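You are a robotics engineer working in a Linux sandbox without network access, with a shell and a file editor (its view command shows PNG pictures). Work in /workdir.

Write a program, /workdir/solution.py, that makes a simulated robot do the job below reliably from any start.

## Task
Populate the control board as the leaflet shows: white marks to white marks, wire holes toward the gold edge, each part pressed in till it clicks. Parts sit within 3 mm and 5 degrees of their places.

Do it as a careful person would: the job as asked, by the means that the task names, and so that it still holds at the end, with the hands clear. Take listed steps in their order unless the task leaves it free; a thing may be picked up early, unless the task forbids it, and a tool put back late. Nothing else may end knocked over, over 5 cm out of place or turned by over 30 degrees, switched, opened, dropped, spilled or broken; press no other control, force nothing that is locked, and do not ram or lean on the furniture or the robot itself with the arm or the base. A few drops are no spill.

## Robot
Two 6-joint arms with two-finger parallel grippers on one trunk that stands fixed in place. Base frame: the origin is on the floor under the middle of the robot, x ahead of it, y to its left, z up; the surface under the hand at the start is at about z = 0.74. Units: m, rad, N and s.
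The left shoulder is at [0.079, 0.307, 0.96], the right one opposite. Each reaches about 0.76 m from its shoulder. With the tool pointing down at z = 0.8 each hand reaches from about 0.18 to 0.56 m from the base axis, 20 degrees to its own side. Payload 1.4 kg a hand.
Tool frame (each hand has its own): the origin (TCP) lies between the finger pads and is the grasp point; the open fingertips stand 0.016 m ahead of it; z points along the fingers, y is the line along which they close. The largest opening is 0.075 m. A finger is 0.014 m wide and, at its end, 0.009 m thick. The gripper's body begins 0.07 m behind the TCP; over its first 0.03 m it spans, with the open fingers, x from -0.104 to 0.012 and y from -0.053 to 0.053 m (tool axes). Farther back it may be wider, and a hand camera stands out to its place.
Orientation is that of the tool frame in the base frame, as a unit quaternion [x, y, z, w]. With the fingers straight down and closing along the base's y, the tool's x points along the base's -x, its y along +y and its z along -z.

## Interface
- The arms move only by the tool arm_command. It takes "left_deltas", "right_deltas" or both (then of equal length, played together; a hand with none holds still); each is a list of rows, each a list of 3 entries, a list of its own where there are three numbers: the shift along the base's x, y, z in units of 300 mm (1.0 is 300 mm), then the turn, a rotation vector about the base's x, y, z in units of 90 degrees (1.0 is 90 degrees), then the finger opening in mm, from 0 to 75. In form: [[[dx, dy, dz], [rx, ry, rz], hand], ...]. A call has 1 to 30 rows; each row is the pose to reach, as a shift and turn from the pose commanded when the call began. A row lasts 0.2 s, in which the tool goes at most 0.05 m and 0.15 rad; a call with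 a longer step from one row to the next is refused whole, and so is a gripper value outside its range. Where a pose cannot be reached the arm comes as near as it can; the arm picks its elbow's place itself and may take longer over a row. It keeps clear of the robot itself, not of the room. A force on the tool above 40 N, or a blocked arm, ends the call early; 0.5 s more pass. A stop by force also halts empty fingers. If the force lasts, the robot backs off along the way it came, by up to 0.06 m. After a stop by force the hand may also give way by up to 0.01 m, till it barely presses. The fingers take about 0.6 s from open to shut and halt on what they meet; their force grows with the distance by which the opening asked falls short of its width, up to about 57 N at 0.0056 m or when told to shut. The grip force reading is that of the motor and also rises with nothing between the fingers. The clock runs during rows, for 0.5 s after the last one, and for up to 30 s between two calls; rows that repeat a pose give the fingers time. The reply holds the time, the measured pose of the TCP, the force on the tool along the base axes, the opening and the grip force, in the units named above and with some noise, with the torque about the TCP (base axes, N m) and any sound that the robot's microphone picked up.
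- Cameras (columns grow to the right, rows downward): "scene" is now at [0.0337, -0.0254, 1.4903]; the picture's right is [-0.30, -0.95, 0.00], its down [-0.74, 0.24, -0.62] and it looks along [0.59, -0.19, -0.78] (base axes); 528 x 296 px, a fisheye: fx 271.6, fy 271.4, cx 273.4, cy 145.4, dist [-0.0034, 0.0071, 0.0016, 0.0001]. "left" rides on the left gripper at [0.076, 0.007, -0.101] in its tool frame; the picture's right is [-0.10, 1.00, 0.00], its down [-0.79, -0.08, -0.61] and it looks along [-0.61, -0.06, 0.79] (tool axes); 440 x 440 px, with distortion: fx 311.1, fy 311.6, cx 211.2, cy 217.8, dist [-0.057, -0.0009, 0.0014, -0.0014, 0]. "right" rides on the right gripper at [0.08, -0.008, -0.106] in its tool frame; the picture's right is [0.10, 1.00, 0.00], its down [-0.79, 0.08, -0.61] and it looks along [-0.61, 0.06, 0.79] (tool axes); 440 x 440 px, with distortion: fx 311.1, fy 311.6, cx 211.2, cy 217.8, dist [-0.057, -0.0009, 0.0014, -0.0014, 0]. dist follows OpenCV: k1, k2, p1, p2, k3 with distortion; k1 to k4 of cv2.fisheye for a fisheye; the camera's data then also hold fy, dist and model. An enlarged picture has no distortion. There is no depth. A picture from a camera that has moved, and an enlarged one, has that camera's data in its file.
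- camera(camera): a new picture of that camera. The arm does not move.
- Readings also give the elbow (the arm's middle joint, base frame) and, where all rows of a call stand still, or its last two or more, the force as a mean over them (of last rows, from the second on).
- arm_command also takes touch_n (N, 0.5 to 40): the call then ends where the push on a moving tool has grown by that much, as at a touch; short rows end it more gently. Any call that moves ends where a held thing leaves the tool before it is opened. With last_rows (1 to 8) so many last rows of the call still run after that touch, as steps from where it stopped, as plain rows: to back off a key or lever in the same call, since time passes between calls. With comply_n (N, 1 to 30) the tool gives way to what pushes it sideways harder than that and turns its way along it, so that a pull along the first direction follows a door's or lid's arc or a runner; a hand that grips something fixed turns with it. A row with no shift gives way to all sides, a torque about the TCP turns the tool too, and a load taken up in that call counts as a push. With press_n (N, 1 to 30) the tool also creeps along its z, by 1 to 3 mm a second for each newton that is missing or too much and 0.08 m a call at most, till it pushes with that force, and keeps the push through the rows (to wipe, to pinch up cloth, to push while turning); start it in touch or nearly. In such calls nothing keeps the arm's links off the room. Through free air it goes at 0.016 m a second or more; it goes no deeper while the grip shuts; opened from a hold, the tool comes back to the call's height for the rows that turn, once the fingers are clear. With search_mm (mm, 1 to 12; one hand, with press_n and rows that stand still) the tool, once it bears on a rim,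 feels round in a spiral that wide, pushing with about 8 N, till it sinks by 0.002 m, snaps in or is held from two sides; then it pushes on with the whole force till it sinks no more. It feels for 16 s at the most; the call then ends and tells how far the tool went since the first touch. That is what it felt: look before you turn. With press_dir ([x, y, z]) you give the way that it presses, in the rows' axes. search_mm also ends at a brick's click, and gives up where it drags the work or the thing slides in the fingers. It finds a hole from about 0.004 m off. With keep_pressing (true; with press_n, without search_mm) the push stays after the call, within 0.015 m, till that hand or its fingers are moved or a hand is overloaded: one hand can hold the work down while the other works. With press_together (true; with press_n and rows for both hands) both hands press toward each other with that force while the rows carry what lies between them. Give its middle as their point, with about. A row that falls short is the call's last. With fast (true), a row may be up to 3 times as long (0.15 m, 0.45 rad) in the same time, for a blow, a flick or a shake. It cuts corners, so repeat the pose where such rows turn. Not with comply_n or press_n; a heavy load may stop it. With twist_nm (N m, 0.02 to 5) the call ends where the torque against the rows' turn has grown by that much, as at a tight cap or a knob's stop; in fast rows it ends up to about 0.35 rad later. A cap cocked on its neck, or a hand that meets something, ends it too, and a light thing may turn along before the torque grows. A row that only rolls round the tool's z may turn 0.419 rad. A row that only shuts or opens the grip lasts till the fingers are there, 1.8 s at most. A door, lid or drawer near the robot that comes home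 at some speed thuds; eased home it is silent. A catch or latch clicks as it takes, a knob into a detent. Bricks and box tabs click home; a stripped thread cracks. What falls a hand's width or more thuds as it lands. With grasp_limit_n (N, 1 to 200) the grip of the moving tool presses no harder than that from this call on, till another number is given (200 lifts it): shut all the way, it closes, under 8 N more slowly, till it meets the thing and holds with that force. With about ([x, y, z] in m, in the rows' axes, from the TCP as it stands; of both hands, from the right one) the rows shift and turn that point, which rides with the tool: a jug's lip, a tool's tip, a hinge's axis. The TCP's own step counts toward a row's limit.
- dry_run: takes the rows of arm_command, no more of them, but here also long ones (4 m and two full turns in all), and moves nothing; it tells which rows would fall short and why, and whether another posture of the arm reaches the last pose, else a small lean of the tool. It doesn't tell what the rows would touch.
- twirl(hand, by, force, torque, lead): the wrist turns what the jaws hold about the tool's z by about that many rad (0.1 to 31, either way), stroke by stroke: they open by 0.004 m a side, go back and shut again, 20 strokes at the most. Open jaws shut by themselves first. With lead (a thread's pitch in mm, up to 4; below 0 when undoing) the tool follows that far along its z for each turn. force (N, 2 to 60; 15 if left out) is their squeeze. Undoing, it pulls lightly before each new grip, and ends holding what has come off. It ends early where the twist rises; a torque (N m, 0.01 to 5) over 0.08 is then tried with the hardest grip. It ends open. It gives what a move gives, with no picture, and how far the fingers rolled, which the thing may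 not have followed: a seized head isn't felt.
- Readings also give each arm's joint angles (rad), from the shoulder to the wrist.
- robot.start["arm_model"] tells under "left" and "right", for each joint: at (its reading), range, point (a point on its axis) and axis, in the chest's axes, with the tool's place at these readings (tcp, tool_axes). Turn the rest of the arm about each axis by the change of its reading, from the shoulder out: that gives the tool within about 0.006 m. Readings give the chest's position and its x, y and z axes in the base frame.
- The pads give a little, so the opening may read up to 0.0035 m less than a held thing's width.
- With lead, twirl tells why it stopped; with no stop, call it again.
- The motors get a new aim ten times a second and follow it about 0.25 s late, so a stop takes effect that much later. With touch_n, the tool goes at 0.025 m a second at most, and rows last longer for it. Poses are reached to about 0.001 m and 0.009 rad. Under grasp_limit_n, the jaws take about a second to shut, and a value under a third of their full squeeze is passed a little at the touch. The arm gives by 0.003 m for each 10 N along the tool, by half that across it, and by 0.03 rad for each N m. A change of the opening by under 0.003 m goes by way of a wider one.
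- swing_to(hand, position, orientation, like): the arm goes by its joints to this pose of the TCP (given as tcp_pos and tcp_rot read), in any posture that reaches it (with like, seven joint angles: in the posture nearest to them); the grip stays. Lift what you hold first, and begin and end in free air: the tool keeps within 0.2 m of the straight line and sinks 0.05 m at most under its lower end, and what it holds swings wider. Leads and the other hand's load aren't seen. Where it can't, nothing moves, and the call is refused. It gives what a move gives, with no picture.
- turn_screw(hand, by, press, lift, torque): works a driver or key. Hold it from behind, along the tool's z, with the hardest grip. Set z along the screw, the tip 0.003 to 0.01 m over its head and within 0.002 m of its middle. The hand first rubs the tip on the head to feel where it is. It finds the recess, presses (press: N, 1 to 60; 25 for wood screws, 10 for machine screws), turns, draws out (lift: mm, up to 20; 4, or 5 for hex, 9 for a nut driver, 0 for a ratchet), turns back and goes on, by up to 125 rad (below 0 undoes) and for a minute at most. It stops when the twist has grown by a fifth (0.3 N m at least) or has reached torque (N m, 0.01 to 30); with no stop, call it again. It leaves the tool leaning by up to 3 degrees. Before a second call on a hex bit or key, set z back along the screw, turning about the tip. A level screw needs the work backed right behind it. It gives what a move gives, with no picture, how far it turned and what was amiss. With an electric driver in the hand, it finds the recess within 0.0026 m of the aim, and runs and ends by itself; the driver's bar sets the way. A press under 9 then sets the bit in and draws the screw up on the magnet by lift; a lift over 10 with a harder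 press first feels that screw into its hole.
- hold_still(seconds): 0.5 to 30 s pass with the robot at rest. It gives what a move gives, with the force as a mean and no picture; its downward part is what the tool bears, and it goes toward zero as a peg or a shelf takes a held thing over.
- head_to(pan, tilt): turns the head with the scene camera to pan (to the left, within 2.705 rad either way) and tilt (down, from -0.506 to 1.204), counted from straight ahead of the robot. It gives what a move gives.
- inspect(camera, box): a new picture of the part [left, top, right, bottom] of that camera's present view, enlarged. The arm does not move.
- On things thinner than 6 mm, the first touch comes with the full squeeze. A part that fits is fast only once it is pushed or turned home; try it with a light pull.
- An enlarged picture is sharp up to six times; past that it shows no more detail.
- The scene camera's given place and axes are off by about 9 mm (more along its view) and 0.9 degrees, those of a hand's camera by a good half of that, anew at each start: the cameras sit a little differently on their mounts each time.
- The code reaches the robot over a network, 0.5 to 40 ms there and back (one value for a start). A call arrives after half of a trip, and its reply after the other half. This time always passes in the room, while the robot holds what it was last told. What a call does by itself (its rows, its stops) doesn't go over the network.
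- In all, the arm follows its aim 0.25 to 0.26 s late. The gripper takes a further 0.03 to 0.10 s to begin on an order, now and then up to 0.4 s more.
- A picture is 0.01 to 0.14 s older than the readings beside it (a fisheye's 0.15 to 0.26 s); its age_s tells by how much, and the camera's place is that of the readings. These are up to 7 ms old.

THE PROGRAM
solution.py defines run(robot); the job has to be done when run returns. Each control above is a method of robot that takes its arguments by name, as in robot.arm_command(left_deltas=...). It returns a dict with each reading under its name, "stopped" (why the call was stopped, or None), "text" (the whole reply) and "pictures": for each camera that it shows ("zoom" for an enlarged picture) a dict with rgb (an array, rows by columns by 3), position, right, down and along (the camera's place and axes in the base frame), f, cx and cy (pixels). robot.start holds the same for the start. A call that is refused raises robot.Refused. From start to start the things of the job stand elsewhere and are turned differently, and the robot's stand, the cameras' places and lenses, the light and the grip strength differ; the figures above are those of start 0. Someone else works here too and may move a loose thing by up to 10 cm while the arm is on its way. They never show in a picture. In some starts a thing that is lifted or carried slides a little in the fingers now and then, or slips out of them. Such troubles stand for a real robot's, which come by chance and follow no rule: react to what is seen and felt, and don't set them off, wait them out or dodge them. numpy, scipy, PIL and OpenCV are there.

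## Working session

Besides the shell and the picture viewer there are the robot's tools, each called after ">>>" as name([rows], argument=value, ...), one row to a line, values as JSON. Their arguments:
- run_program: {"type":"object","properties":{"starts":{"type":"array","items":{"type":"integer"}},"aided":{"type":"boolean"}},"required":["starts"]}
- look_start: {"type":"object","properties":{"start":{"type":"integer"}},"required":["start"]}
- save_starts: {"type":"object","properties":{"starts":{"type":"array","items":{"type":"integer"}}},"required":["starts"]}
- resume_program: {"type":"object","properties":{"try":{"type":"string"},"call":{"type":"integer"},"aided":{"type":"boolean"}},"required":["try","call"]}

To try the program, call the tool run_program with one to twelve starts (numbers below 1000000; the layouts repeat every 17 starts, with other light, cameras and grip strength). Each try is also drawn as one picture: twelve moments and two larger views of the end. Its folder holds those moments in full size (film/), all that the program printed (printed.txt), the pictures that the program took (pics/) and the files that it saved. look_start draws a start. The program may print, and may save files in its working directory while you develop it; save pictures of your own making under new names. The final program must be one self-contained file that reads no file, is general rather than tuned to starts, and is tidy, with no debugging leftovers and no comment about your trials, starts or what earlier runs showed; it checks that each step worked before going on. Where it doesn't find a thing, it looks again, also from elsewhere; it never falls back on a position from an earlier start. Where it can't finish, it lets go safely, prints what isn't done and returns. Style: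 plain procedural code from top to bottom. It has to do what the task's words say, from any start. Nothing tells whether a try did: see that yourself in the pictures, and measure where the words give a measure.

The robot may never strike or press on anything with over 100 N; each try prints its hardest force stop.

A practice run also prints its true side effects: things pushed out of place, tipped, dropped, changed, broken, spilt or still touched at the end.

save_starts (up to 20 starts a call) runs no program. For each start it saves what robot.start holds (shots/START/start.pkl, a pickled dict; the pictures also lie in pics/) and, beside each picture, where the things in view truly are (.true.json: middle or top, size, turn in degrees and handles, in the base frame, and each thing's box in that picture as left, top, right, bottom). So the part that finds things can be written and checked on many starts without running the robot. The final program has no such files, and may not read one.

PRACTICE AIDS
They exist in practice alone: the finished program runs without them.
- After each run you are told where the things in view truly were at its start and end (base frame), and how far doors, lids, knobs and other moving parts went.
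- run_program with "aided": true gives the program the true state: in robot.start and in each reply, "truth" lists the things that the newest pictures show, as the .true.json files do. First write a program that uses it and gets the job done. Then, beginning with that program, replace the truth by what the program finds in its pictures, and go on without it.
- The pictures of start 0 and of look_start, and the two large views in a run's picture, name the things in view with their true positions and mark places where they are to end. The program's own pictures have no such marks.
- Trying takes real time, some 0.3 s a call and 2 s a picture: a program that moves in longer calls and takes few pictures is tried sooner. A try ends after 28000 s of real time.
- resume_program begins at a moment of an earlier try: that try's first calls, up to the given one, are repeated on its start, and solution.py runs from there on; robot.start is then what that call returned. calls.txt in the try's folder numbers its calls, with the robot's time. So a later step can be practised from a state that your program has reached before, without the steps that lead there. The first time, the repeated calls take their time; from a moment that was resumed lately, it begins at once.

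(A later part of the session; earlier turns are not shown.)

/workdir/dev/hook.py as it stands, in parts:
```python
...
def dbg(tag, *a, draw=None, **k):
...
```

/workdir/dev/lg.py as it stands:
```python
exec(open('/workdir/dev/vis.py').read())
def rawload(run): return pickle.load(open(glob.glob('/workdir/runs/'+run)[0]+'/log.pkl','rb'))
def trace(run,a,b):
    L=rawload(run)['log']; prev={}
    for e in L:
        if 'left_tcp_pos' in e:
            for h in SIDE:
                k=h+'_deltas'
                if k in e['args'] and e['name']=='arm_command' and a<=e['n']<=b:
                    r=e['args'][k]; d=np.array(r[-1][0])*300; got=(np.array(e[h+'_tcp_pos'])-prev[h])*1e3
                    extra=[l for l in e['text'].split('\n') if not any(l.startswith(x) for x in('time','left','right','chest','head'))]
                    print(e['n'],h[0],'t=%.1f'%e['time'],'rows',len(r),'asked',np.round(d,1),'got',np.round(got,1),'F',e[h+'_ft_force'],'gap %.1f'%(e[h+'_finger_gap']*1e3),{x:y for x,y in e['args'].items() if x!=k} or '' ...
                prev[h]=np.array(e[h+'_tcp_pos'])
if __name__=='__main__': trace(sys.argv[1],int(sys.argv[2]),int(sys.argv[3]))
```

```bash
cd /workdir; cut -c1-170 runs/021_start7/dbg.txt | head -60
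```

```text
36 learnt left n=10 fit=[ -1.2   4.   -3.3  72.9   4.1 -18.5   7.1  -4.3   1.5  -7.9  -2.3   3.1  -1.1  -5.5  -2.2  17.1  -1.4  -3.3]
59 learnt right n=10 fit=[ -5.7   1.5   4.9  -7.3 -39.1  -3.   -5.9 -16.8  -0.    4.   -0.9  -2.7  -3.7 -10.4  -5.2   3.2  -3.9  -2.7]
59 ===== long chip
60 choice left cost=1.58 tilt=-0.02 width=51.60 at=[ 19.6 355.7 -11. ]
64 seen long chip score=0.90 shift=[-0.2 -0.6 -0.5] yaw=-0.52
66 down miss=[ 0.3  5.4 -2.8 -0.9  0.2 -1.8] height=5.95 spare=10
67 down again miss=[ 0.1  0.4 -2.8  0.1  0.2 -0.7]
68 shut gap=50.40 width=51.60
71 board ok=True
72 grasp score=0.73 change=[  4.3 -17.    4.4   0.8   0.1  -2.5]
73    truth long chip off_est=[ 0.3  0.2 -1.7] off_goal=[ 1.   3.  15.5] yaw=-89.00 tilt=1
76 settled miss=[ 6.3  0.7 -0.8 -0.4  0.3  1.1] tilt=0.97
77    truth long chip off_est=[ 0.4 -0.4 -2.1] off_goal=[-0.   0.   6.5] yaw=-89.00 tilt=1
78 entered miss=[-0.6 -0.8  0.3  0.4  1.1  5.1] sound=(None, None)
79    truth long chip off_est=[-0.4 -1.1 -0.6] off_goal=[-0.   0.   4.5] yaw=-90.00 tilt=1
80 pressed force=5 miss=[ 1.   1.7 -1.7 -0.7  0.8  1.7] felt=[-2.6  1.3  6.6] sound=(None, None)
81 pressed force=12 miss=[ 0.4  0.9 -1.7  0.2  1.3 -0.3] felt=[-0.1  0.3 13.4] sound=(None, None)
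82 pressed force=20 miss=[ 2.1 -0.2 -1.7 -0.7  1.2 -2.5] felt=[-0.2 -0.5 21.9] sound=(None, None)
83 pressed force=30 miss=[ 6.8  7.3 -1.7 -1.4  2.8 -5.8] felt=[-1.3  0.3 29.3] sound=(None, None)
84 eased miss=[-6.1 -1.9 -3.7 -0.1 -0.3  3.1] felt=[ 3.6 -1.4  4.1] sound=(None, None)
85    truth long chip off_est=[ 0.1  0.4 -0.6] off_goal=[-0.   0.   2.5] yaw=-90.00 tilt=1
87 board ok=True
88 grasp score=0.74 change=[ 2.7 -2.1  2.6 -0.2  0.1  0.3]
89    truth long chip off_est=[ 1.2 -0.5  6.7] off_goal=[ 1.   0.  11.5] yaw=-90.00 tilt=1
97 settled miss=[-0.7  1.6  5.9 -0.4  1.6 -0. ] tilt=1.10
98    truth long chip off_est=[ 0.5 -2.6  7. ] off_goal=[-0.  -1.  14.5] yaw=-89.00 tilt=3
99 entered miss=[ 2.   2.  -3.1 -0.  -1.   1. ] sound=(None, None)
100    truth long chip off_est=[ 1.1 -1.   8.4] off_goal=[ 1.  -2.   9.5] yaw=-90.00 tilt=3
101 pressed force=5 miss=[-1.7 -7.3 -2.9  2.6 -2.5 -3.7] felt=[ 2.8 -0.4  6.3] sound=(None, None)
102 pressed force=12 miss=[-1.2 -6.6 -7.9  2.  -3.1 -5.1] felt=[ 0.6 -0.1 11.5] sound=(None, None)
103 pressed force=20 miss=[ -3.5  -6.3 -11.9   2.2  -3.5  -7.5] felt=[ 0.4  0.3 17.7] sound=(None, None)
104 pressed force=30 miss=[ -5.7  -6.   -9.8   2.9  -3.4 -11.6] felt=[-0.6  2.  25.7] sound=(None, None)
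105 eased miss=[-10.4  -7.6  -9.7   3.8  -3.2  -4.7] felt=[ 1.8 -1.9  1.3] sound=(None, None)
106    truth long chip off_est=[ 1.1 -0.7  9.1] off_goal=[ 5.  -4.   4.5] yaw=-90.00 tilt=2
108 board ok=True
109 grasp score=0.73 change=[ 15.8 -26.7 -12.9  -2.5   0.4   2.7]
110    truth long chip off_est=[-2.8 -0.9  2.8] off_goal=[ 5.  -5.  18.5] yaw=-90.00 tilt=2
111 settled miss=[ 4.6 -6.5  1.9  0.1 -0.1  1.2] tilt=2.63
112    truth long chip off_est=[-4.2 -3.   3.7] off_goal=[-4.  -3.  12.5] yaw=-90.00 tilt=4
113 entered miss=[-7.   2.1 -0.4  0.8  0.3  1.2] sound=(None, None)
114    truth long chip off_est=[-3.8 -3.2  5.2] off_goal=[-3.  -3.   6.5] yaw=-90.00 tilt=4
115 pressed force=5 miss=[-3.8  1.3  1.4  1.1  0.6 -0.7] felt=[-0.6  1.3  5.7] sound=(None, None)
116 pressed force=12 miss=[ 1.9  1.1  1.2  1.2  1.5 -3.1] felt=[ 0.5 -0.7 13.2] sound=(None, None)
117 pressed force=20 miss=[ 6.4 -3.   0.9  1.9  2.3 -4.7] felt=[ 0.5 -0.7 21.3] sound=(None, None)
118 pressed force=30 miss=[ 8.5  0.3 -1.1  0.2  2.3 -8.4] felt=[-1.4 -0.2 28. ] sound=(None, None)
119 eased miss=[-2.8 -0.6 -0.7  0.7  1.4 -0.1] felt=[-3.5  2.9  3.1] sound=(None, None)
120    truth long chip off_est=[-3.7 -2.3  5.6] off_goal=[-3.  -1.   5.5] yaw=-91.00 tilt=2
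122 board ok=True
123 grasp score=0.71 change=[ 0.7 22.9 10.5  2.5 -0.5 -4.1]
124    truth long chip off_est=[-0.1 -0.8 -0.7] off_goal=[-3.  -2.  17.5] yaw=-90.00 tilt=2
126 settled miss=[ 4.4  1.   1.4 -0.1  0.1  0.1] tilt=1.31
127    truth long chip off_est=[ 0.2 -0.1 -0.1] off_goal=[-0.   0.   7.5] yaw=-90.00 tilt=1
128 entered miss=[-1.6 -4.5  0.4  1.5 -1.3  4.7] sound=(None, None)
129    truth long chip off_est=[-1.5  0.3 -0.2] off_goal=[-0.  -1.   4.5] yaw=-90.00 tilt=1
130 pressed force=5 miss=[-1.6 -1.   1.5  0.7 -0.7  2.4] felt=[ 2.1 -2.3  8.2] sound=(None, None)
131 pressed force=12 miss=[-3.8 -4.2 -0.6  0.6 -0.5  0.5] felt=[ 1.5 -0.3 15.9] sound=(None, None)
132 pressed force=20 miss=[-4.2  0.7  1.6  0.6 -0.  -1.8] felt=[-1.   0.8 21. ] sound=(None, None)
133 pressed force=30 miss=[-7.   9.5 -0.2 -0.9  0.8 -5.4] felt=[-0.7  2.  29.7] sound=(None, None)
134 eased miss=[-20.9   4.3   2.    0.9  -0.5   4. ] felt=[-0.9  0.4  2.3] sound=(None, None)
135    truth long chip off_est=[-0.9 -0.2  0.5] off_goal=[-0.  -1.   4.5] yaw=-90.00 tilt=2
```

View /workdir/runs/021_start7/film.png

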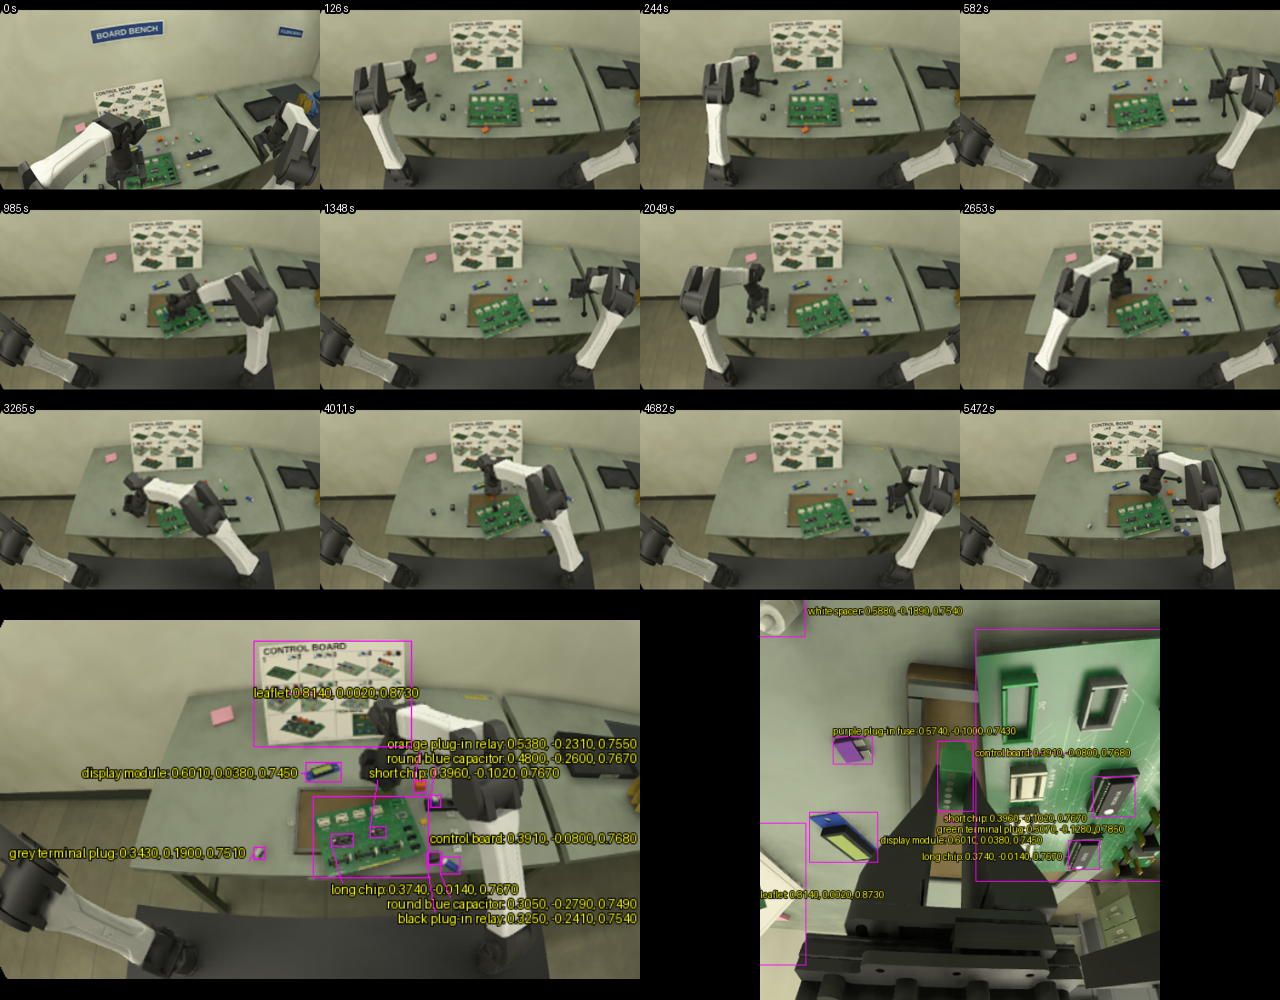

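```bash
cd /workdir; cut -c1-150 runs/021_start0/dbg.txt | grep -v "board ok=True" | sed 's/sound=(None, None)//; s/   truth [a-z -]*off_est/   T est/; s/  */ /g' | sed -n '3,215p'
```

```text
58 ===== long chip
59 choice right cost=0.92 tilt=-35.01 width=15.80 at=[ 69. 168.2 -10.9]
63 seen long chip score=0.87 shift=[1.1 1.2 1.8] yaw=-0.04
65 down miss=[-2.1 2.3 -1.6 -0.1 -1.2 -2.3] height=5.97 spare=10
66 down again miss=[-0.8 -3.5 1.8 0.5 0.5 0.8]
67 shut gap=14.80 width=15.80
71 grasp score=0.78 change=[-19.6 -5.9 11. -1.5 0.3 -3.5]
72 T est=[-0.1 1.2 -0.8] off_goal=[-3. 1. 15.5] yaw=-90.00 tilt=0
75 settled miss=[-0.5 1.1 -2.8 0.2 -0.7 -0.9] tilt=-34.66
76 T est=[-0.1 1.7 -1.2] off_goal=[0. 1. 5.5] yaw=-90.00 tilt=1
77 entered miss=[ 3.8 -5.3 2.9 -0.7 1.1 5.6] 
78 T est=[ 0.6 -0.1 -1.2] off_goal=[0. 1. 4.5] yaw=-90.00 tilt=1
79 pressed force=5 miss=[-1.5 -5. 4.1 -0.9 0.1 4. ] felt=[-1. -1. 7.8] 
80 ! snap None []
80 pressed force=12 miss=[-8.1 -4.1 1.9 -0.9 -1. 0.8] felt=[-1.1 -1.3 14.5] sound=('snap', None)
81 eased miss=[ 1.9 -3. 2.9 -0.6 1.1 2.4] felt=[-2.6 -1.1 0.8] 
84 T est=[0. 1. 0.5] off_goal=[0. 1. 0.5] yaw=-90.00 tilt=1
84 ===== short chip
85 choice left cost=0.41 tilt=-5.00 width=15.80 at=[126.8 308.4 -11. ]
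90 seen short chip score=0.88 shift=[ 0.3 -2.2 0.5] yaw=0.12
93 down miss=[-3.9 7.2 2.6 -0.8 0.3 0.1] height=5.94 spare=10
94 shut gap=14.90 width=15.80
99 grasp score=0.87 change=[13. 9.4 0.4 -0.6 0.3 -1.7]
100 T est=[-0.4 -1.1 -2.7] off_goal=[0. 3. 9.5] yaw=-89.00 tilt=1
106 settled miss=[-1. -3.3 -1.5 -0. -0.2 0.4] tilt=-5.54
107 T est=[-0. -1.8 -1.4] off_goal=[ 0. -2. 6.5] yaw=-90.00 tilt=1
108 entered miss=[ 2.6 -1.5 -1.3 0.2 -0.1 5.4] 
109 T est=[-0.2 -1. -1.9] off_goal=[ 0. -1. 3.5] yaw=-90.00 tilt=1
110 pressed force=5 miss=[ 4.9 0.4 -2.3 -0.1 -0.4 4.7] felt=[-0.1 0. 6.7] 
111 pressed force=12 miss=[ 8.6 3.4 -4.2 -0.7 0.4 2.4] felt=[ 0.7 -0.1 11.8] 
112 pressed force=20 miss=[10.1 4.7 -3.2 -0.5 0.9 -0.2] felt=[ 0.9 -0.6 21.4] 
113 pressed force=30 miss=[21.3 15.9 -2. -3.3 3.3 -5.6] felt=[ 0. -1.2 29. ] 
114 ! snap None []
114 eased miss=[12.3 6.7 -1.1 0.4 1.3 2.6] felt=[ 4.4 -4.5 3.5] sound=('snap', None)
117 T est=[0. 0. 1.5] off_goal=[0. 0. 1.5] yaw=-90.00 tilt=1
117 ===== capacitor
122 choice right cost=3.87 tilt=35.01 width=18.00 at=[ 40.5 -330.8 11.1]
127 seen capacitor score=0.86 shift=[ 0.7 1.7 -0.4] yaw=0
129 down miss=[ 7.3 8.8 -1.4 -0.5 -0. -0.4] height=19.92 spare=10
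130 shut gap=16.20 width=18.00
132 layover cost=4.79 at=[ 71.6 -420. -6.9] lean=1
135 set down miss=[-0.3 5.8 1.3 -2.5 1.3 -1.8]
138 choice right cost=0.92 tilt=-35.00 width=18.00 at=[ 60. -440. -6.9]
141 seen capacitor score=0.88 shift=[ 1.2 8. -1.3] yaw=1.34
143 down miss=[-3.5 4.2 0.3 -1.4 -0.2 -0.6] height=6.10 spare=10
144 shut gap=16.50 width=18.00
148 grasp score=0.79 change=[-0.3 8.8 0.3 1.8 0.1 -1.6]
149 T est=[-1.3 -0.9 -1.8] off_goal=[-1. -4.9 22. ] yaw=-90.00 tilt=173
155 settled miss=[ 2.4 -5. 5.3 -0.3 -0. -0.3] tilt=-35.51
156 T est=[-0.7 0.1 -0.2] off_goal=[-1. 0.1 16. ] yaw=-90.00 tilt=173
157 entered miss=[-2.5 3.9 -0.5 -0.7 -0.3 10.9] 
158 T est=[-0.2 0.4 0.1] off_goal=[-1. 0.1 11. ] yaw=-90.00 tilt=173
159 pressed force=5 miss=[-11.5 -2. 0.2 -0.1 -0.9 5.5] felt=[0.7 0.3 4.6] 
160 ! snap None []
160 pressed force=12 miss=[-21.5 0.4 -2.6 0. -2.3 -2.9] felt=[ 0.3 -0.8 11.6] sound=('snap', None)
161 eased miss=[-10.9 -0.2 -1. 0.6 0. -0.9] felt=[-2.5 -1.2 0.1] 
164 T est=[ 0. -0.9 -1. ] off_goal=[ 0. -0.9 -1. ] yaw=-90.00 tilt=173
164 ===== capacitor
165 choice right cost=3.87 tilt=35.00 width=18.00 at=[ 40.4 -230.7 11.1]
168 seen capacitor score=0.84 shift=[ 0.5 -1.3 -0.6] yaw=0
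170 down miss=[-4. -3.1 5.7 -0.7 -0.2 -0.3] height=22.56 spare=10
171 shut gap=15.70 width=18.00
173 layover cost=4.79 at=[ 71.6 -420. -6.9] lean=1
175 set down miss=[-1.3 1.8 5.1 -0.9 0.9 -2.3]
178 choice right cost=0.92 tilt=-35.00 width=18.00 at=[ 60. -440. -6.9]
181 seen capacitor score=0.88 shift=[ 5.1 4.7 -1. ] yaw=0.00
183 down miss=[ 5.3 8.8 -1.4 -2. 1.4 -1.8] height=6.10 spare=10
185 down again miss=[-3.8 5. -1.5 -1.3 -0.2 0.3]
186 shut gap=15.70 width=18.00
190 grasp score=0.78 change=[ 11.4 -50.7 18.6 1.5 0.3 -1.4]
191 T est=[ 0.2 -0.9 -0.4] off_goal=[-2. -0.9 24. ] yaw=-91.00 tilt=61
195 settled miss=[-0.9 -2.5 -1.2 0.5 0.3 0.3] tilt=-32.10
196 T est=[-0.5 -0.2 0.2] off_goal=[ 0. 0.1 17. ] yaw=-90.00 tilt=60
197 entered miss=[ 3.2 -1.7 -1.7 0.1 -0.3 10.7] 
198 T est=[-1.2 0.3 0.3] off_goal=[-1. 0.1 11. ] yaw=-90.00 tilt=60
199 pressed force=5 miss=[-2.4 -4. -6. 0.1 -1.8 4.7] felt=[0.7 0.8 5.7] 
200 ! snap None []
200 pressed force=12 miss=[-9.6 -3.1 -4.1 -0.1 -3.1 -2. ] felt=[-0.6 0.9 10.7] sound=('snap', None)
201 eased miss=[ 1.6 -3.4 -8.6 1.1 -1.4 -0.8] felt=[ 0. -0.2 0.7] 
204 T est=[ 0. -0.9 0. ] off_goal=[ 0. -0.9 0. ] yaw=-90.00 tilt=60
204 ===== capacitor
205 choice right cost=3.87 tilt=34.99 width=18.00 at=[ 40.5 -280.7 11.1]
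208 seen capacitor score=0.84 shift=[-0.5 -1.5 -0.5] yaw=0
210 down miss=[-1.7 6.9 4.4 -2.4 0.2 -0.7] height=22.57 spare=10
211 down again miss=[-6.1 -2.9 2.4 1. -0.3 0. ]
212 shut gap=16.40 width=18.00
214 layover cost=4.79 at=[ 71.6 -420. -6.9] lean=1
216 set down miss=[ 1.5 -1.5 5.6 -0.2 0.5 -0.8]
219 choice right cost=0.92 tilt=-35.00 width=18.00 at=[ 60. -440. -6.9]
222 seen capacitor score=0.86 shift=[ 2.8 7.3 -1.4] yaw=0.38
225 down miss=[-1.2 1.8 -8.1 -0.7 -0.9 0.7] height=6.10 spare=10
226 shut gap=16.50 width=18.00
230 grasp score=0.78 change=[-0.2 7.3 -0.1 1.8 0.1 -3. ]
231 T est=[-0.3 -0.6 0.1] off_goal=[-2. -3.9 24. ] yaw=-90.00 tilt=9
236 settled miss=[-2.5 -0.8 1.5 0.6 -0.7 0.8] tilt=-35.42
237 T est=[-1.6 -0.2 -0.3] off_goal=[-1. -0.9 17. ] yaw=-90.00 tilt=9
238 entered miss=[-5.6 7.7 2.1 -2. -1.2 9. ] 
239 T est=[-0.9 0.4 -0. ] off_goal=[-3. -0.9 9. ] yaw=-90.00 tilt=8
240 pressed force=5 miss=[-5.4 -1.8 -3.8 -0. -0.3 5.3] felt=[ 0.9 -0.8 6.8] 
241 ! snap None []
241 pressed force=12 miss=[-14.5 -0.3 -4.5 -0.1 -1.8 -1.3] felt=[ 0.2 -0.3 12.8] sound=('snap', None)
242 eased miss=[-2.1 -1.1 -4.8 1.1 -0.7 -0.4] felt=[ 0.7 1.5 -0.4] 
245 T est=[ 0. 0.1 -1. ] off_goal=[ 0. 0.1 -1. ] yaw=-90.00 tilt=9
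245 ===== black relay
246 choice left cost=0.18 tilt=-20.03 width=28.00 at=[-116.7 81.1 -1.3]
252 seen black relay score=0.84 shift=[-1.7 -0.7 -1.6] yaw=1.88
254 down miss=[ 4.4 5.5 7.5 -1.3 0.1 -0.2] height=13.49 spare=10
255 shut gap=26.60 width=28.00
260 grasp score=0.90 change=[ 5.5 25.7 4.2 1. 0.3 -1.4]
261 T est=[-1. 0.5 -0.6] off_goal=[-5. -4. 15.8] yaw=89.00 tilt=1
264 settled miss=[-4.7 -2. -0.9 0.6 -0.5 0.4] tilt=-21.48
265 T est=[-0.6 -0.4 -0.2] off_goal=[-0. -1. 7.8] yaw=90.00 tilt=2
266 entered miss=[-2.2 -3.5 -4. -0.4 -1.4 5.3] 
267 T est=[-0.7 1.4 -0.6] off_goal=[-1. 0. 4.8] yaw=90.00 tilt=1
268 pressed force=5 miss=[-1.7 -2.7 -5. -0.8 -1.6 3.7] felt=[-0.3 1.2 6.7] 
269 pressed force=12 miss=[ 1.4 5.8 -4.5 -2.1 -0.6 -0.4] felt=[-0.3 1.2 13.1] 
270 ! snap None []
270 pressed force=20 miss=[ 4.4 11.6 -3.5 -2.9 -0.7 -3.6] felt=[-0.5 0.3 19.4] sound=('snap', None)
271 eased miss=[ 2.3 1.3 -1.4 -0.2 -1.1 -0.3] felt=[-3.7 3. 0.7] 
274 T est=[-1. 0. -0.2] off_goal=[-1. 0. -0.2] yaw=90.00 tilt=1
274 ===== orange relay
275 choice left cost=0.01 tilt=-5.03 width=21.00 at=[ 7.7 451.8 -1.3]
278 seen orange relay score=0.97 shift=[ 1. 0.7 -0.2] yaw=0.21
280 down miss=[-3.7 1.2 -1.1 -0.4 -1.3 -0.2] height=13.44 spare=10
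281 shut gap=19.40 width=21.00
286 grasp score=0.94 change=[ 6.1 -39.8 -9.8 1.5 0.1 -1. ]
287 T est=[-0.8 0.4 -0. ] off_goal=[-0. 5. 15.8] yaw=91.00 tilt=1
289 settled miss=[ 0.9 -1.1 0.1 0.3 0.3 0.4] tilt=-2.72
290 T est=[-0.3 0.7 -1.2] off_goal=[-0. 1. 6.8] yaw=90.00 tilt=2
291 entered miss=[ 3.2 -3. -1.8 -0.1 -0. 5.8] 
292 T est=[ 0. 1. -1.1] off_goal=[-0. 1. 4.8] yaw=90.00 tilt=2
293 pressed force=5 miss=[ 0.9 -1.1 -1.9 -0.5 -0.3 3.6] felt=[0.1 0.2 6.7] 
294 pressed force=12 miss=[ 0.3 -1.8 -1.9 -1.1 -1. 1.1] felt=[-1.8 0.9 12.3] 
295 ! snap None []
295 pressed force=20 miss=[-1.2 -0.6 -4. -1.8 -0.7 -2.8] felt=[ 0.3 -0.8 21. ] sound=('snap', None)
296 eased miss=[-3.8 -8.5 -2. -0.4 -1.4 0.9] felt=[-1.5 1.2 1. ] 
299 T est=[-0. 0. -0.2] off_goal=[-0. 0. -0.2] yaw=90.00 tilt=1
299 ===== orange relay
300 choice left cost=0.18 tilt=-20.02 width=28.00 at=[161.5 142.8 -1.3]
303 seen orange relay score=0.93 shift=[1.3 1.1 0.5] yaw=0.76
305 down miss=[ 0.7 2.4 2. -0.3 0.4 1.1] height=13.45 spare=10
306 shut gap=26.60 width=28.00
310 grasp score=0.88 change=[ 3.7 20.2 -1.8 0.5 0.3 -0.7]
311 T est=[-0.9 0.2 -0.4] off_goal=[-2. 1. 14.8] yaw=-90.00 tilt=0
314 settled miss=[ 1. -2.7 0.9 -0.1 -0.3 1.2] tilt=-21.16
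315 T est=[-1. 0.3 -0.9] off_goal=[-1. 0. 7.8] yaw=-90.00 tilt=1
316 entered miss=[-8.3 -5.6 -5.7 1.1 -1.9 5.5] 
317 T est=[-1.2 -1. -0.8] off_goal=[-0. -3. 4.8] yaw=-90.00 tilt=2
318 pressed force=5 miss=[-7.7 -4.9 -5.7 0.8 -1.6 4.5] felt=[ 1.6 -1. 7.5] 
319 pressed force=12 miss=[-5.9 -0.6 -5.1 -0.3 -1.6 2.3] felt=[-2.3 2.2 13. ] 
320 pressed force=20 miss=[-7. 8.3 -5.9 -1.9 -1. 0.2] felt=[ 0.9 0.9 22.8] 
321 pressed force=30 miss=[ 4.3 29.8 -7. -6.7 2. -7.6] felt=[-0.6 0.2 29.3] 
322 eased miss=[-19.1 3.2 -5.8 0.1 -2.9 4.9] felt=[-1.2 1.4 2.2] 
323 T est=[-0. -0.8 -0.1] off_goal=[-0. -4. 4.8] yaw=-90.00 tilt=1
326 grasp score=0.84 change=[-1.3 1.1 -2.2 0. -0. 0. ]
327 T est=[-0.2 -0.5 -0.3] off_goal=[-0. -5. 20.8] yaw=-90.00 tilt=2
335 settled miss=[ 1.4 6. -0.1 -0.8 0.8 -0.4] tilt=-21.22
336 T est=[-1.1 -0.8 -0.3] off_goal=[-2. 0. 6.8] yaw=-90.00 tilt=1
337 entered miss=[-1.7 -7.4 -3.4 0.5 -0.3 5.1] 
338 T est=[-0.6 0.3 0.6] off_goal=[-0. 0. 5.8] yaw=-90.00 tilt=2
339 pressed force=5 miss=[ 1.2 -3.7 -3.4 -0.7 0.2 2.2] felt=[0.1 0.3 6.4] 
340 ! snap None []
340 pressed force=12 miss=[ 1.5 -0.9 -4.9 -1.5 0.5 -3.1] felt=[-0.3 -0.4 10.1] sound=('snap', None)
341 eased miss=[-2. -8.7 -3.2 0.2 -0.3 -0.5] felt=[ 1.4 -1.5 0.9] 
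344 T est=[-0. 0. -0.2] off_goal=[-0. 0. -0.2] yaw=-90.00 tilt=2
344 ===== black relay
345 choice left cost=0.28 tilt=-25.03 width=21.00 at=[208.5 266.1 -1.3]
348 seen black relay score=0.92 shift=[ 1.8 2.7 -0.7] yaw=-1.11
350 down miss=[ 2.6 20.2 -4.4 -4.1 -0.4 -3.6] height=13.47 spare=10
352 down again miss=[ 0.4 -13.3 1.9 2.3 -0.8 4.4]
353 shut gap=19.50 width=21.00
357 grasp score=0.88 change=[ 1.7 2.9 -9.3 1.4 0.1 -2.5]
358 T est=[-0.1 0.4 0. ] off_goal=[-0. 5. 17.8] yaw=-90.00 tilt=1
360 settled miss=[ 1.5 -0.6 3.6 0.3 0.6 -1. ] tilt=-25.16
361 T est=[-0.3 0.4 0.2] off_goal=[-0. 1. 6.8] yaw=-90.00 tilt=0
362 entered miss=[ 0.8 -1.1 -4.4 -0.7 -0.2 6. ] 
363 T est=[ 0.6 1.1 -0.3] off_goal=[-0. 1. 5.8] yaw=-90.00 tilt=0
364 pressed force=5 miss=[ 1.6 -3.1 -3.8 -0.5 0.2 3.8] felt=[1.1 0. 7.7] 
365 pressed force=12 miss=[10.8 1.1 -8.3 -1.7 1.5 -0.9] felt=[-2.5 2.5 12. ] 
366 ! snap None []
366 pressed force=20 miss=[16.8 4.2 -9.5 -2.3 2.7 -5. ] felt=[ 1.7 -0.2 19.7] sound=('snap', None)
367 eased miss=[ 2.7 -1.9 -10.7 -1. 0.5 -0.3] felt=[ 1.4 -0.5 -0.8] 
370 T est=[-0. 1. -0.2] off_goal=[-0. 1. -0.2] yaw=-91.00 tilt=0
370 ===== red fuse
370 ===== yellow fuse
370 ===== purple fuse
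370 ===== grey plug
371 choice right cost=0.48 tilt=-14.99 width=15.00 at=[ 166.3 -208.2 -4.9]
376 seen grey plug score=0.79 shift=[1.9 1.3 0.9] yaw=-0.06
379 down miss=[ 2. -3.5 1.8 1. 0.3 1.6] height=11.21 spare=10
381 down again miss=[ 3.5 -7.1 -6.2 1.6 1.1 4.1]
382 shut gap=13.70 width=15.00
386 grasp score=0.83 change=[ 2. -8.4 1.7 0.3 0.2 -1.7]
387 T est=[-0.6 0.4 -1. ] off_goal=[-0.9 -1. 16.4] yaw=-90.00 tilt=1
390 settled miss=[-1.9 -1.7 -0.7 -0.1 -0.6 1.7] tilt=-14.52
391 T est=[-0.9 0.6 -0.8] off_goal=[-0.9 0. 10.4] yaw=-90.00 tilt=1
392 entered miss=[-0.2 -5.5 0.3 0.9 -0.2 6.7] 
393 T est=[-0.9 1.2 -0.3] off_goal=[0.1 1. 6.4] yaw=-90.00 tilt=1
394 pressed force=5 miss=[-0.6 -4.6 -1.7 1.2 -0.9 5.6] felt=[-1.4 -1.1 7.1] 
395 ! snap None []
395 pressed force=12 miss=[-4.5 0.7 2.1 0.3 -0.7 -0. ] felt=[ 0.2 -0.1 12.7] sound=('snap', None)
396 eased miss=[-2. -2. 1.3 0.9 0.2 0.6] felt=[-2. -1.5 0.3] 
399 T est=[0.1 1. 0.4] off_goal=[0.1 1. 0.4] yaw=-90.00 tilt=0
399 ===== green plug
400 choice right cost=0.38 tilt=-0.01 width=32.50 at=[ -19.2 -406.2 -4.9]
403 seen green plug score=0.93 shift=[-0.6 -2.7 0.1] yaw=-0.25
405 down miss=[-1.1 1. -4.9 -0.5 -0.8 -0.3] height=11.21 spare=10
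406 shut gap=31.00 width=32.50
410 grasp score=0.86 change=[ 3.2 -5.5 -5.7 -0.7 -0. -0.5]
411 T est=[ 0.2 0.3 -1.4] off_goal=[-0.9 0. 13.4] yaw=-90.00 tilt=1
413 settled miss=[ 1.1 1.1 4.6 -0. -0.5 -0. ] tilt=0.32
414 T est=[ 0.1 1.5 -1. ] off_goal=[0.1 1. 8.4] yaw=-89.00 tilt=1
415 entered miss=[-1.6 -3. -0.4 0.4 -0.8 7.6] 
```

```bash
cd /workdir; cat > dev/d.sh <<'E'
#!/bin/bash
# d.sh RUN_START from-call to-call
awk -v a=${2:-0} -v b=${3:-99999} '$1>=a && $1<=b' /workdir/runs/$1/dbg.txt | grep -v "board ok=True" | sed 's/sound=(None, None)//; s/   truth [a-z -]*off_est/   T est/; s/  */ /g; s/\[ /[/g; s/\.00//g' | cut -c1-${4:-150}
E
chmod +x dev/d.sh; dev/d.sh 021_start0 425 | grep -v "settled\|down\|shut\|eased"; echo; grep -n "=====" runs/021_start3/dbg.txt | tr '\n' ' '; grep "=====" runs/021_start11/dbg.txt | tr '\n' ' '
```

```text
427 seen spacer score=0.90 shift=[-0.9 -1.3 0.5] yaw=0
434 grasp score=0.84 change=[-1.1 10.9 -0.2 0.8 0.1 0.9]
435 T est=[-0.4 -0.5 0.1] off_goal=[1. -2. 14.7] yaw=-31 tilt=0
442 T est=[-2.2 1.5 -0.4] off_goal=[-2. 1. 8.7] yaw=-46 tilt=1
443 entered miss=[-0.3 -8.8 7.4 -0.3 0.7 3.7] 
444 T est=[-0.8 -0.7 -0. ] off_goal=[-1. 0. 3.7] yaw=-46 tilt=1
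445 ! snap None []
445 pressed force=5 miss=[-6.5 -5.6 9.9 -0.6 -0.2 -0.4] felt=[-1.2 -1.4 5.4] sound=('snap', None)
449 T est=[0. 0. -0.3] off_goal=[0. 0. -0.3] yaw=-46 tilt=0
449 ===== spacer
450 choice right cost=0.54 tilt=-34.98 width=12 at=[207. -36.2 -1.6]
453 seen spacer score=0.89 shift=[0.8 -2.9 0.2] yaw=0
460 grasp score=0.82 change=[0.2 53. -0.4 1. -0.1 -0.2]
461 T est=[0.2 0. -0.3] off_goal=[1. -2. 17.7] yaw=-163 tilt=0
467 T est=[-1.2 1.4 -1.5] off_goal=[-1. 1. 7.7] yaw=-148 tilt=2
468 entered miss=[-3.5 -6.2 1.6 0.2 -0.3 4.8] 
469 T est=[-1.2 0.3 -1.1] off_goal=[-1. 0. 3.7] yaw=-148 tilt=2
470 ! snap None []
470 pressed force=5 miss=[-10.7 -8.6 -1.5 0.2 -1.8 0.8] felt=[0.1 -0.8 6.9] sound=('snap', None)
474 T est=[0. 0. -0.3] off_goal=[0. 0. -0.3] yaw=-148 tilt=0
474 ===== display
475 choice left cost=0 tilt=0 width=28 at=[32.2 248. -10.6]
480 seen display score=0.92 shift=[-0.4 1.1 0.5] yaw=-0.07
486 choice left cost=0.18 tilt=-20 width=28 at=[32.2 248. -10.6]
489 seen display score=0.91 shift=[-0.6 2.6 0. ] yaw=0.31
495 choice left cost=0.97 tilt=-40 width=28 at=[32.2 248. -10.6]
498 seen display score=0.91 shift=[0.8 3.4 -0.7] yaw=0.14
504 choice left cost=1.98 tilt=-19.99 width=62 at=[32.2 248. -10.6]
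507 seen display score=0.93 shift=[1.7 3.5 0.1] yaw=0.04
514 grasp score=0.83 change=[1. 0.7 -2.7 -1.5 0.1 0.6]
515 T est=[-0.6 -0.2 -0.6] off_goal=[2. 0. 16.9] yaw=91 tilt=0
520 T est=[-1.6 -0.9 0.1] off_goal=[-2. -1. 9.9] yaw=90 tilt=0
521 entered miss=[-0.4 -5.5 -0.9 0.9 -0.5 5.9] 
522 T est=[-2. -0.5 -1. ] off_goal=[-1. -1. 4.9] yaw=90 tilt=1
523 ! snap None []
523 pressed force=5 miss=[0.8 -4. 0.2 0.7 0.3 1. ] felt=[1.3 -0.5 3.7] sound=('snap', None)
525 ! pop None []
527 T est=[0. -1. -0.1] off_goal=[0. -1. -0.1] yaw=90 tilt=0

3:59 ===== long chip 20:84 ===== short chip 37:106 ===== capacitor 60:151 ===== capacitor 84:193 ===== capacitor 107:236 ===== black relay 124:261 ===== orange relay 141:284 ===== orange relay 159:314 ===== black relay 181:397 ===== red fuse 182:397 ===== yellow fuse 183:397 ===== purple fuse 184:397 ===== grey plug 202:427 ===== green plug 225:465 ===== spacer 254:507 ===== spacer 59 ===== long chip 87 ===== short chip 109 ===== capacitor 152 ===== capacitor 291 ===== capacitor 347 ===== black relay 929 ===== orange relay 1311 ===== orange relay 1353 ===== black relay 1381 ===== red fuse 1381 ===== yellow fuse 1381 ===== purple fuse 1381 ===== grey plug 1412 ===== green plug 1439 ===== spacer 1470 ===== spacer 1496 ===== display 
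```

```bash
cd /workdir; dev/d.sh 021_start0 474 | grep -v "choice\|seen"; python3 dev/lg.py 021_start0 521 528; echo; dev/d.sh 021_start3 465 | grep -v "seen\|down"
```

```text
474 T est=[0. 0. -0.3] off_goal=[0. 0. -0.3] yaw=-148 tilt=0
474 ===== display
482 down miss=[-0.9 -3. -0.9 -1.1 -1.1 -1.4] height=2.21 spare=10
483 shut gap=30.60 width=28
491 down miss=[1.1 7.8 -3.6 -2.3 -0.1 -1.3] height=2.21 spare=10
492 shut gap=30.80 width=28
500 down miss=[2. -0.3 -0.6 -0.3 0.3 -1.3] height=2.21 spare=10
501 shut gap=30.60 width=28
509 down miss=[-2.4 0.1 -4.9 0.4 0.5 -0. ] height=5.57 spare=10
510 shut gap=60.70 width=62
514 grasp score=0.83 change=[1. 0.7 -2.7 -1.5 0.1 0.6]
515 T est=[-0.6 -0.2 -0.6] off_goal=[2. 0. 16.9] yaw=91 tilt=0
519 settled miss=[0.6 0.2 -1.6 -0.4 -0.1 0.2] tilt=-20.04
520 T est=[-1.6 -0.9 0.1] off_goal=[-2. -1. 9.9] yaw=90 tilt=0
521 entered miss=[-0.4 -5.5 -0.9 0.9 -0.5 5.9] 
522 T est=[-2. -0.5 -1. ] off_goal=[-1. -1. 4.9] yaw=90 tilt=1
523 ! snap None []
523 pressed force=5 miss=[0.8 -4. 0.2 0.7 0.3 1. ] felt=[1.3 -0.5 3.7] sound=('snap', None)
524 eased miss=[0.9 -4. -0.8 0.7 -0.2 1.4] felt=[0.2 0.4 -1.3] 
525 ! pop None []
527 T est=[0. -1. -0.1] off_goal=[0. -1. -0.1] yaw=90 tilt=0
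521 l t=718.9 rows 4 asked [-3.4  3.3 -9.2] got [ 0.2 -0.1 -5.6] F [-0.2, 0.5, 1.5] gap 60.7 {'comply_n': 30} 
523 l t=720.3 rows 4 asked [-11.2   8.4 -14.2] got [ 1.8  2.  -4.1] F [1.3, -0.5, 3.7] gap 60.7 {'comply_n': 30} heard: snap
524 l t=721.5 rows 3 asked [ 14.7 -10.5  17.9] got [ 0.  -2.   0.9] F [0.2, 0.4, -1.3] gap 60.7 {'comply_n': 30} 
525 l t=722.4 rows 1 asked [0. 0. 0.] got [ 1.2 -0.3  4.5] F [-0.9, 0.7, 0.2] gap 66.6 {'comply_n': 30} heard: pop
526 l t=724.2 rows 6 asked [ 4.4 -1.4 46.5] got [ 1.4 -0.3 35.8] F [-2.0, 0.9, -0.7] gap 66.6 {'comply_n': 30} 
528 l t=729.9 rows 25 asked [-251.5  527.4  157. ] got [-247.9  525.5  160.2] F [1.3, 1.3, 0.2] gap 66.6 {'comply_n': 30} 

465 T est=[0.1 0. 0.4] off_goal=[0.1 0. 0.4] yaw=-90 tilt=1
465 ===== spacer
466 choice right cost=0.41 tilt=-29.98 width=12 at=[80.4 -185. -1.6]
472 shut gap=10.30 width=12
476 grasp score=0.82 change=[-2.9 54.1 1.5 0.3 0.2 -0.3]
477 T est=[-0.4 -0.8 0.2] off_goal=[-0. -3. 16.7] yaw=-46 tilt=1
484 settled miss=[-1.3 3.8 -3.4 -0.2 0.5 -0.2] tilt=-33.10
485 T est=[-1.8 0.5 0.4] off_goal=[-2. 1. 9.7] yaw=-45 tilt=3
486 entered miss=[2.4 -0.5 3.4 0.3 1.4 6.7] 
487 T est=[-1.3 0.6 0.9] off_goal=[-1. 2. 7.7] yaw=-45 tilt=3
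488 pressed force=5 miss=[5.2 -5.2 6. 0.4 1.2 6.4] felt=[0.6 1.6 7.6] 
489 pressed force=12 miss=[-0.5 -1.5 8.5 -1. 0.3 3.2] felt=[0.1 -0.2 15.2] 
490 ! None stopped in row 4 (right hand): the arm was blocked; the commanded pose is now the measured one []
490 pressed force=20 miss=[16.8 -11.4 8.4 1.2 3.2 7.4] felt=[-0.1 -0.2 3. ] sound=(None, 'stopped in row 4 (right hand): the arm was blocked; the comm
491 eased miss=[16.8 -11.4 9.4 0.8 3.6 7.4] felt=[-0.1 -0.6 1.3] 
492 T est=[-0.9 0.3 0.2] off_goal=[-0. 4. 7.7] yaw=-45 tilt=4
496 grasp score=0.74 change=[-0.9 -52. 0.9 -0.1 -0. -0. ]
497 T est=[-0.1 0.1 -0.5] off_goal=[-6. -3. 18.7] yaw=-45 tilt=2
499 settled miss=[-3.2 3.4 2.6 -0.6 0.5 -0.5] tilt=-30.12
500 T est=[-0.4 -0.4 0.6] off_goal=[-1. 0. 9.7] yaw=-46 tilt=0
501 entered miss=[2.7 -3. 0. 0.1 0.7 3.7] 
502 T est=[-1.1 -0.7 0.9] off_goal=[-1. 0. 4.7] yaw=-46 tilt=0
503 ! snap None []
503 pressed force=5 miss=[-2.4 -1.2 -2.4 -0.3 -0.7 -2.1] felt=[-0.9 -1.5 4.8] sound=('snap', None)
504 eased miss=[4. -5.6 -7. 1.8 -0.7 0.2] felt=[-0.6 -0.8 3.3] 
507 T est=[-0. 0. -0.3] off_goal=[-0. 0. -0.3] yaw=-46 tilt=0
507 ===== spacer
508 choice right cost=0.54 tilt=-34.98 width=12 at=[211.6 -172.4 -1.6]
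517 shut gap=10.50 width=12
521 grasp score=0.82 change=[4.1 39.3 -2.4 -0.6 -0.1 -0.7]
522 T est=[-0.3 0.5 -1.2] off_goal=[2. 0. 19.7] yaw=-47 tilt=0
524 settled miss=[2.7 -1.9 -2.3 0.4 -0.1 -0.3] tilt=-37.25
525 T est=[-2.4 2.1 -1.6] off_goal=[-2. 2. 7.7] yaw=-47 tilt=2
526 entered miss=[3.3 -3.7 6. -1.1 1.5 8.2] 
527 T est=[-0.9 0.4 -0.6] off_goal=[-2. 2. 7.7] yaw=-46 tilt=3
528 pressed force=5 miss=[0.5 -1.2 6.7 -1.1 1.4 7.4] felt=[-1. -0.4 8.5] 
529 pressed force=12 miss=[-3.2 -0.2 9.9 -2.6 -0.1 4.5] felt=[-1.3 -0.2 14.5] 
530 pressed force=20 miss=[-13.8 10.9 12.2 -6. -2.5 0.3] felt=[-2.1 -0.9 23.3] 
531 ! None stopped in row 4 (right hand): the arm was blocked; the commanded pose is now the measured one []
531 pressed force=30 miss=[23.5 -22.1 18.9 0. 4.7 4. ] felt=[-1.8 -2.8 3.4] sound=(None, 'stopped in row 4 (right hand): the arm was blocked; the comm
532 eased miss=[21.1 -21.6 17.7 0.2 4.5 5.1] felt=[-1.6 -1.4 1.9] 
533 T est=[0.9 2.4 1.3] off_goal=[1. 7. 6.7] yaw=-48 tilt=13
537 grasp score=0.83 change=[1.8 211.6 -1.8 -3.9 0.2 1.7]
538 T est=[-0.9 -1.4 -0.4] off_goal=[-9. -1. 20.7] yaw=-48 tilt=16
543 settled miss=[-6.5 -4.3 -3.5 -0. -0.6 0.5] tilt=-49.38
544 T est=[-2. -1.3 -0.3] off_goal=[-2. -2. 9.7] yaw=-65 tilt=2
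545 entered miss=[6.1 -6.2 -2.1 2. 0.1 5.1] 
546 T est=[-3. -0. 1.4] off_goal=[-1. 0. 6.7] yaw=-65 tilt=1
547 pressed force=5 miss=[0.3 1.9 2. 0.7 -0.4 0.8] felt=[-0.5 -0.4 5.4] 
548 pressed force=12 miss=[-7.3 12.4 3.2 -1.7 -2.3 -2.9] felt=[-1.3 -1. 13.6] 
549 ! None stopped in row 4 (right hand): the arm was blocked (hand on something outside); the commanded pose is now the measured one []
549 pressed force=20 miss=[13.7 -11.3 5.9 0.4 1.1 1.5] felt=[-1.7 -1.6 1.9] sound=(None, 'stopped in row 4 (right hand): the arm was blocked (hand on 
550 eased miss=[12.7 -12.1 4.4 0.9 1.1 1.8] felt=[-0.8 -0.4 1.6] 
551 T est=[-0.8 -1.1 0.6] off_goal=[-0. 0. 2.7] yaw=-65 tilt=1
555 grasp score=0.83 change=[-1.7 2.2 2.4 0.2 -0. -0.2]
556 T est=[-1.3 -1.5 -0.2] off_goal=[-6. -5. 19.7] yaw=-65 tilt=4
558 settled miss=[-0.8 -0.8 3.3 0.1 0.6 -1. ] tilt=-49.50
559 T est=[-1.1 -1.6 0.1] off_goal=[-1. -1. 8.7] yaw=-65 tilt=2
560 entered miss=[6.6 -8.7 0.7 1.2 1.2 6.5] 
561 T est=[-1.2 -1.2 -0. ] off_goal=[-0. 0. 6.7] yaw=-65 tilt=1
562 pressed force=5 miss=[1.3 -1.3 -1. -0.8 0.3 0.9] felt=[0.8 1.5 3.1] 
563 pressed force=12 miss=[-5.8 4.2 2.2 -3.4 -0.9 -2.6] felt=[0.1 0.3 11.8] 
564 ! None stopped in row 4 (right hand): the arm was blocked (hand on something outside); the commanded pose is now the measured one []
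564 pressed force=20 miss=[18.7 -23. 0.8 -0. 0.9 2.1] felt=[-1.3 -0.3 0.7] sound=(None, 'stopped in row 4 (right hand): the arm was blocked (hand on s
565 eased miss=[15.8 -21.7 -0.7 0.1 0.6 1.9] felt=[-0.4 -0.5 0.6] 
566 T est=[-1. -1.5 0.4] off_goal=[-1. -1. 2.7] yaw=-65 tilt=0
570 grasp score=0.84 change=[-1.2 0.4 1.8 -0. 0. 0.1]
571 T est=[-1.4 -2. -0.1] off_goal=[-6. -5. 19.7] yaw=-65 tilt=3
574 settled miss=[1.2 -1.8 -0.7 0.1 -0.4 -0.3] tilt=-49.52
575 T est=[-3.1 -0.5 -1.5] off_goal=[-3. -1. 7.7] yaw=-65 tilt=2
576 entered miss=[4.8 -7.8 2. 0.8 2.3 5.8] 
577 T est=[-1.7 -2.3 -0.3] off_goal=[-1. 0. 5.7] yaw=-65 tilt=2
578 pressed force=5 miss=[-1.7 -1.8 2.4 -0.1 1.4 2.4] felt=[-0.5 -1.2 6. ] 
579 pressed force=12 miss=[-8.1 7.2 5.7 -2.8 0.7 -0.9] felt=[-2. -3.2 15.7] 
580 ! None stopped in row 4 (right hand): the arm was blocked (hand on something outside); the commanded pose is now the measured one []
580 pressed force=20 miss=[12.2 -17.2 2.8 0.7 2.2 3.5] felt=[-0.9 -0.8 2.1] sound=(None, 'stopped in row 4 (right hand): the arm was blocked (hand on 
581 eased miss=[11.1 -16.9 2.1 0.8 2. 3.5] felt=[-0.6 -1.5 0.8] 
582 T est=[-0.8 -2. -1.1] off_goal=[-0. 0. 2.7] yaw=-65 tilt=1
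```

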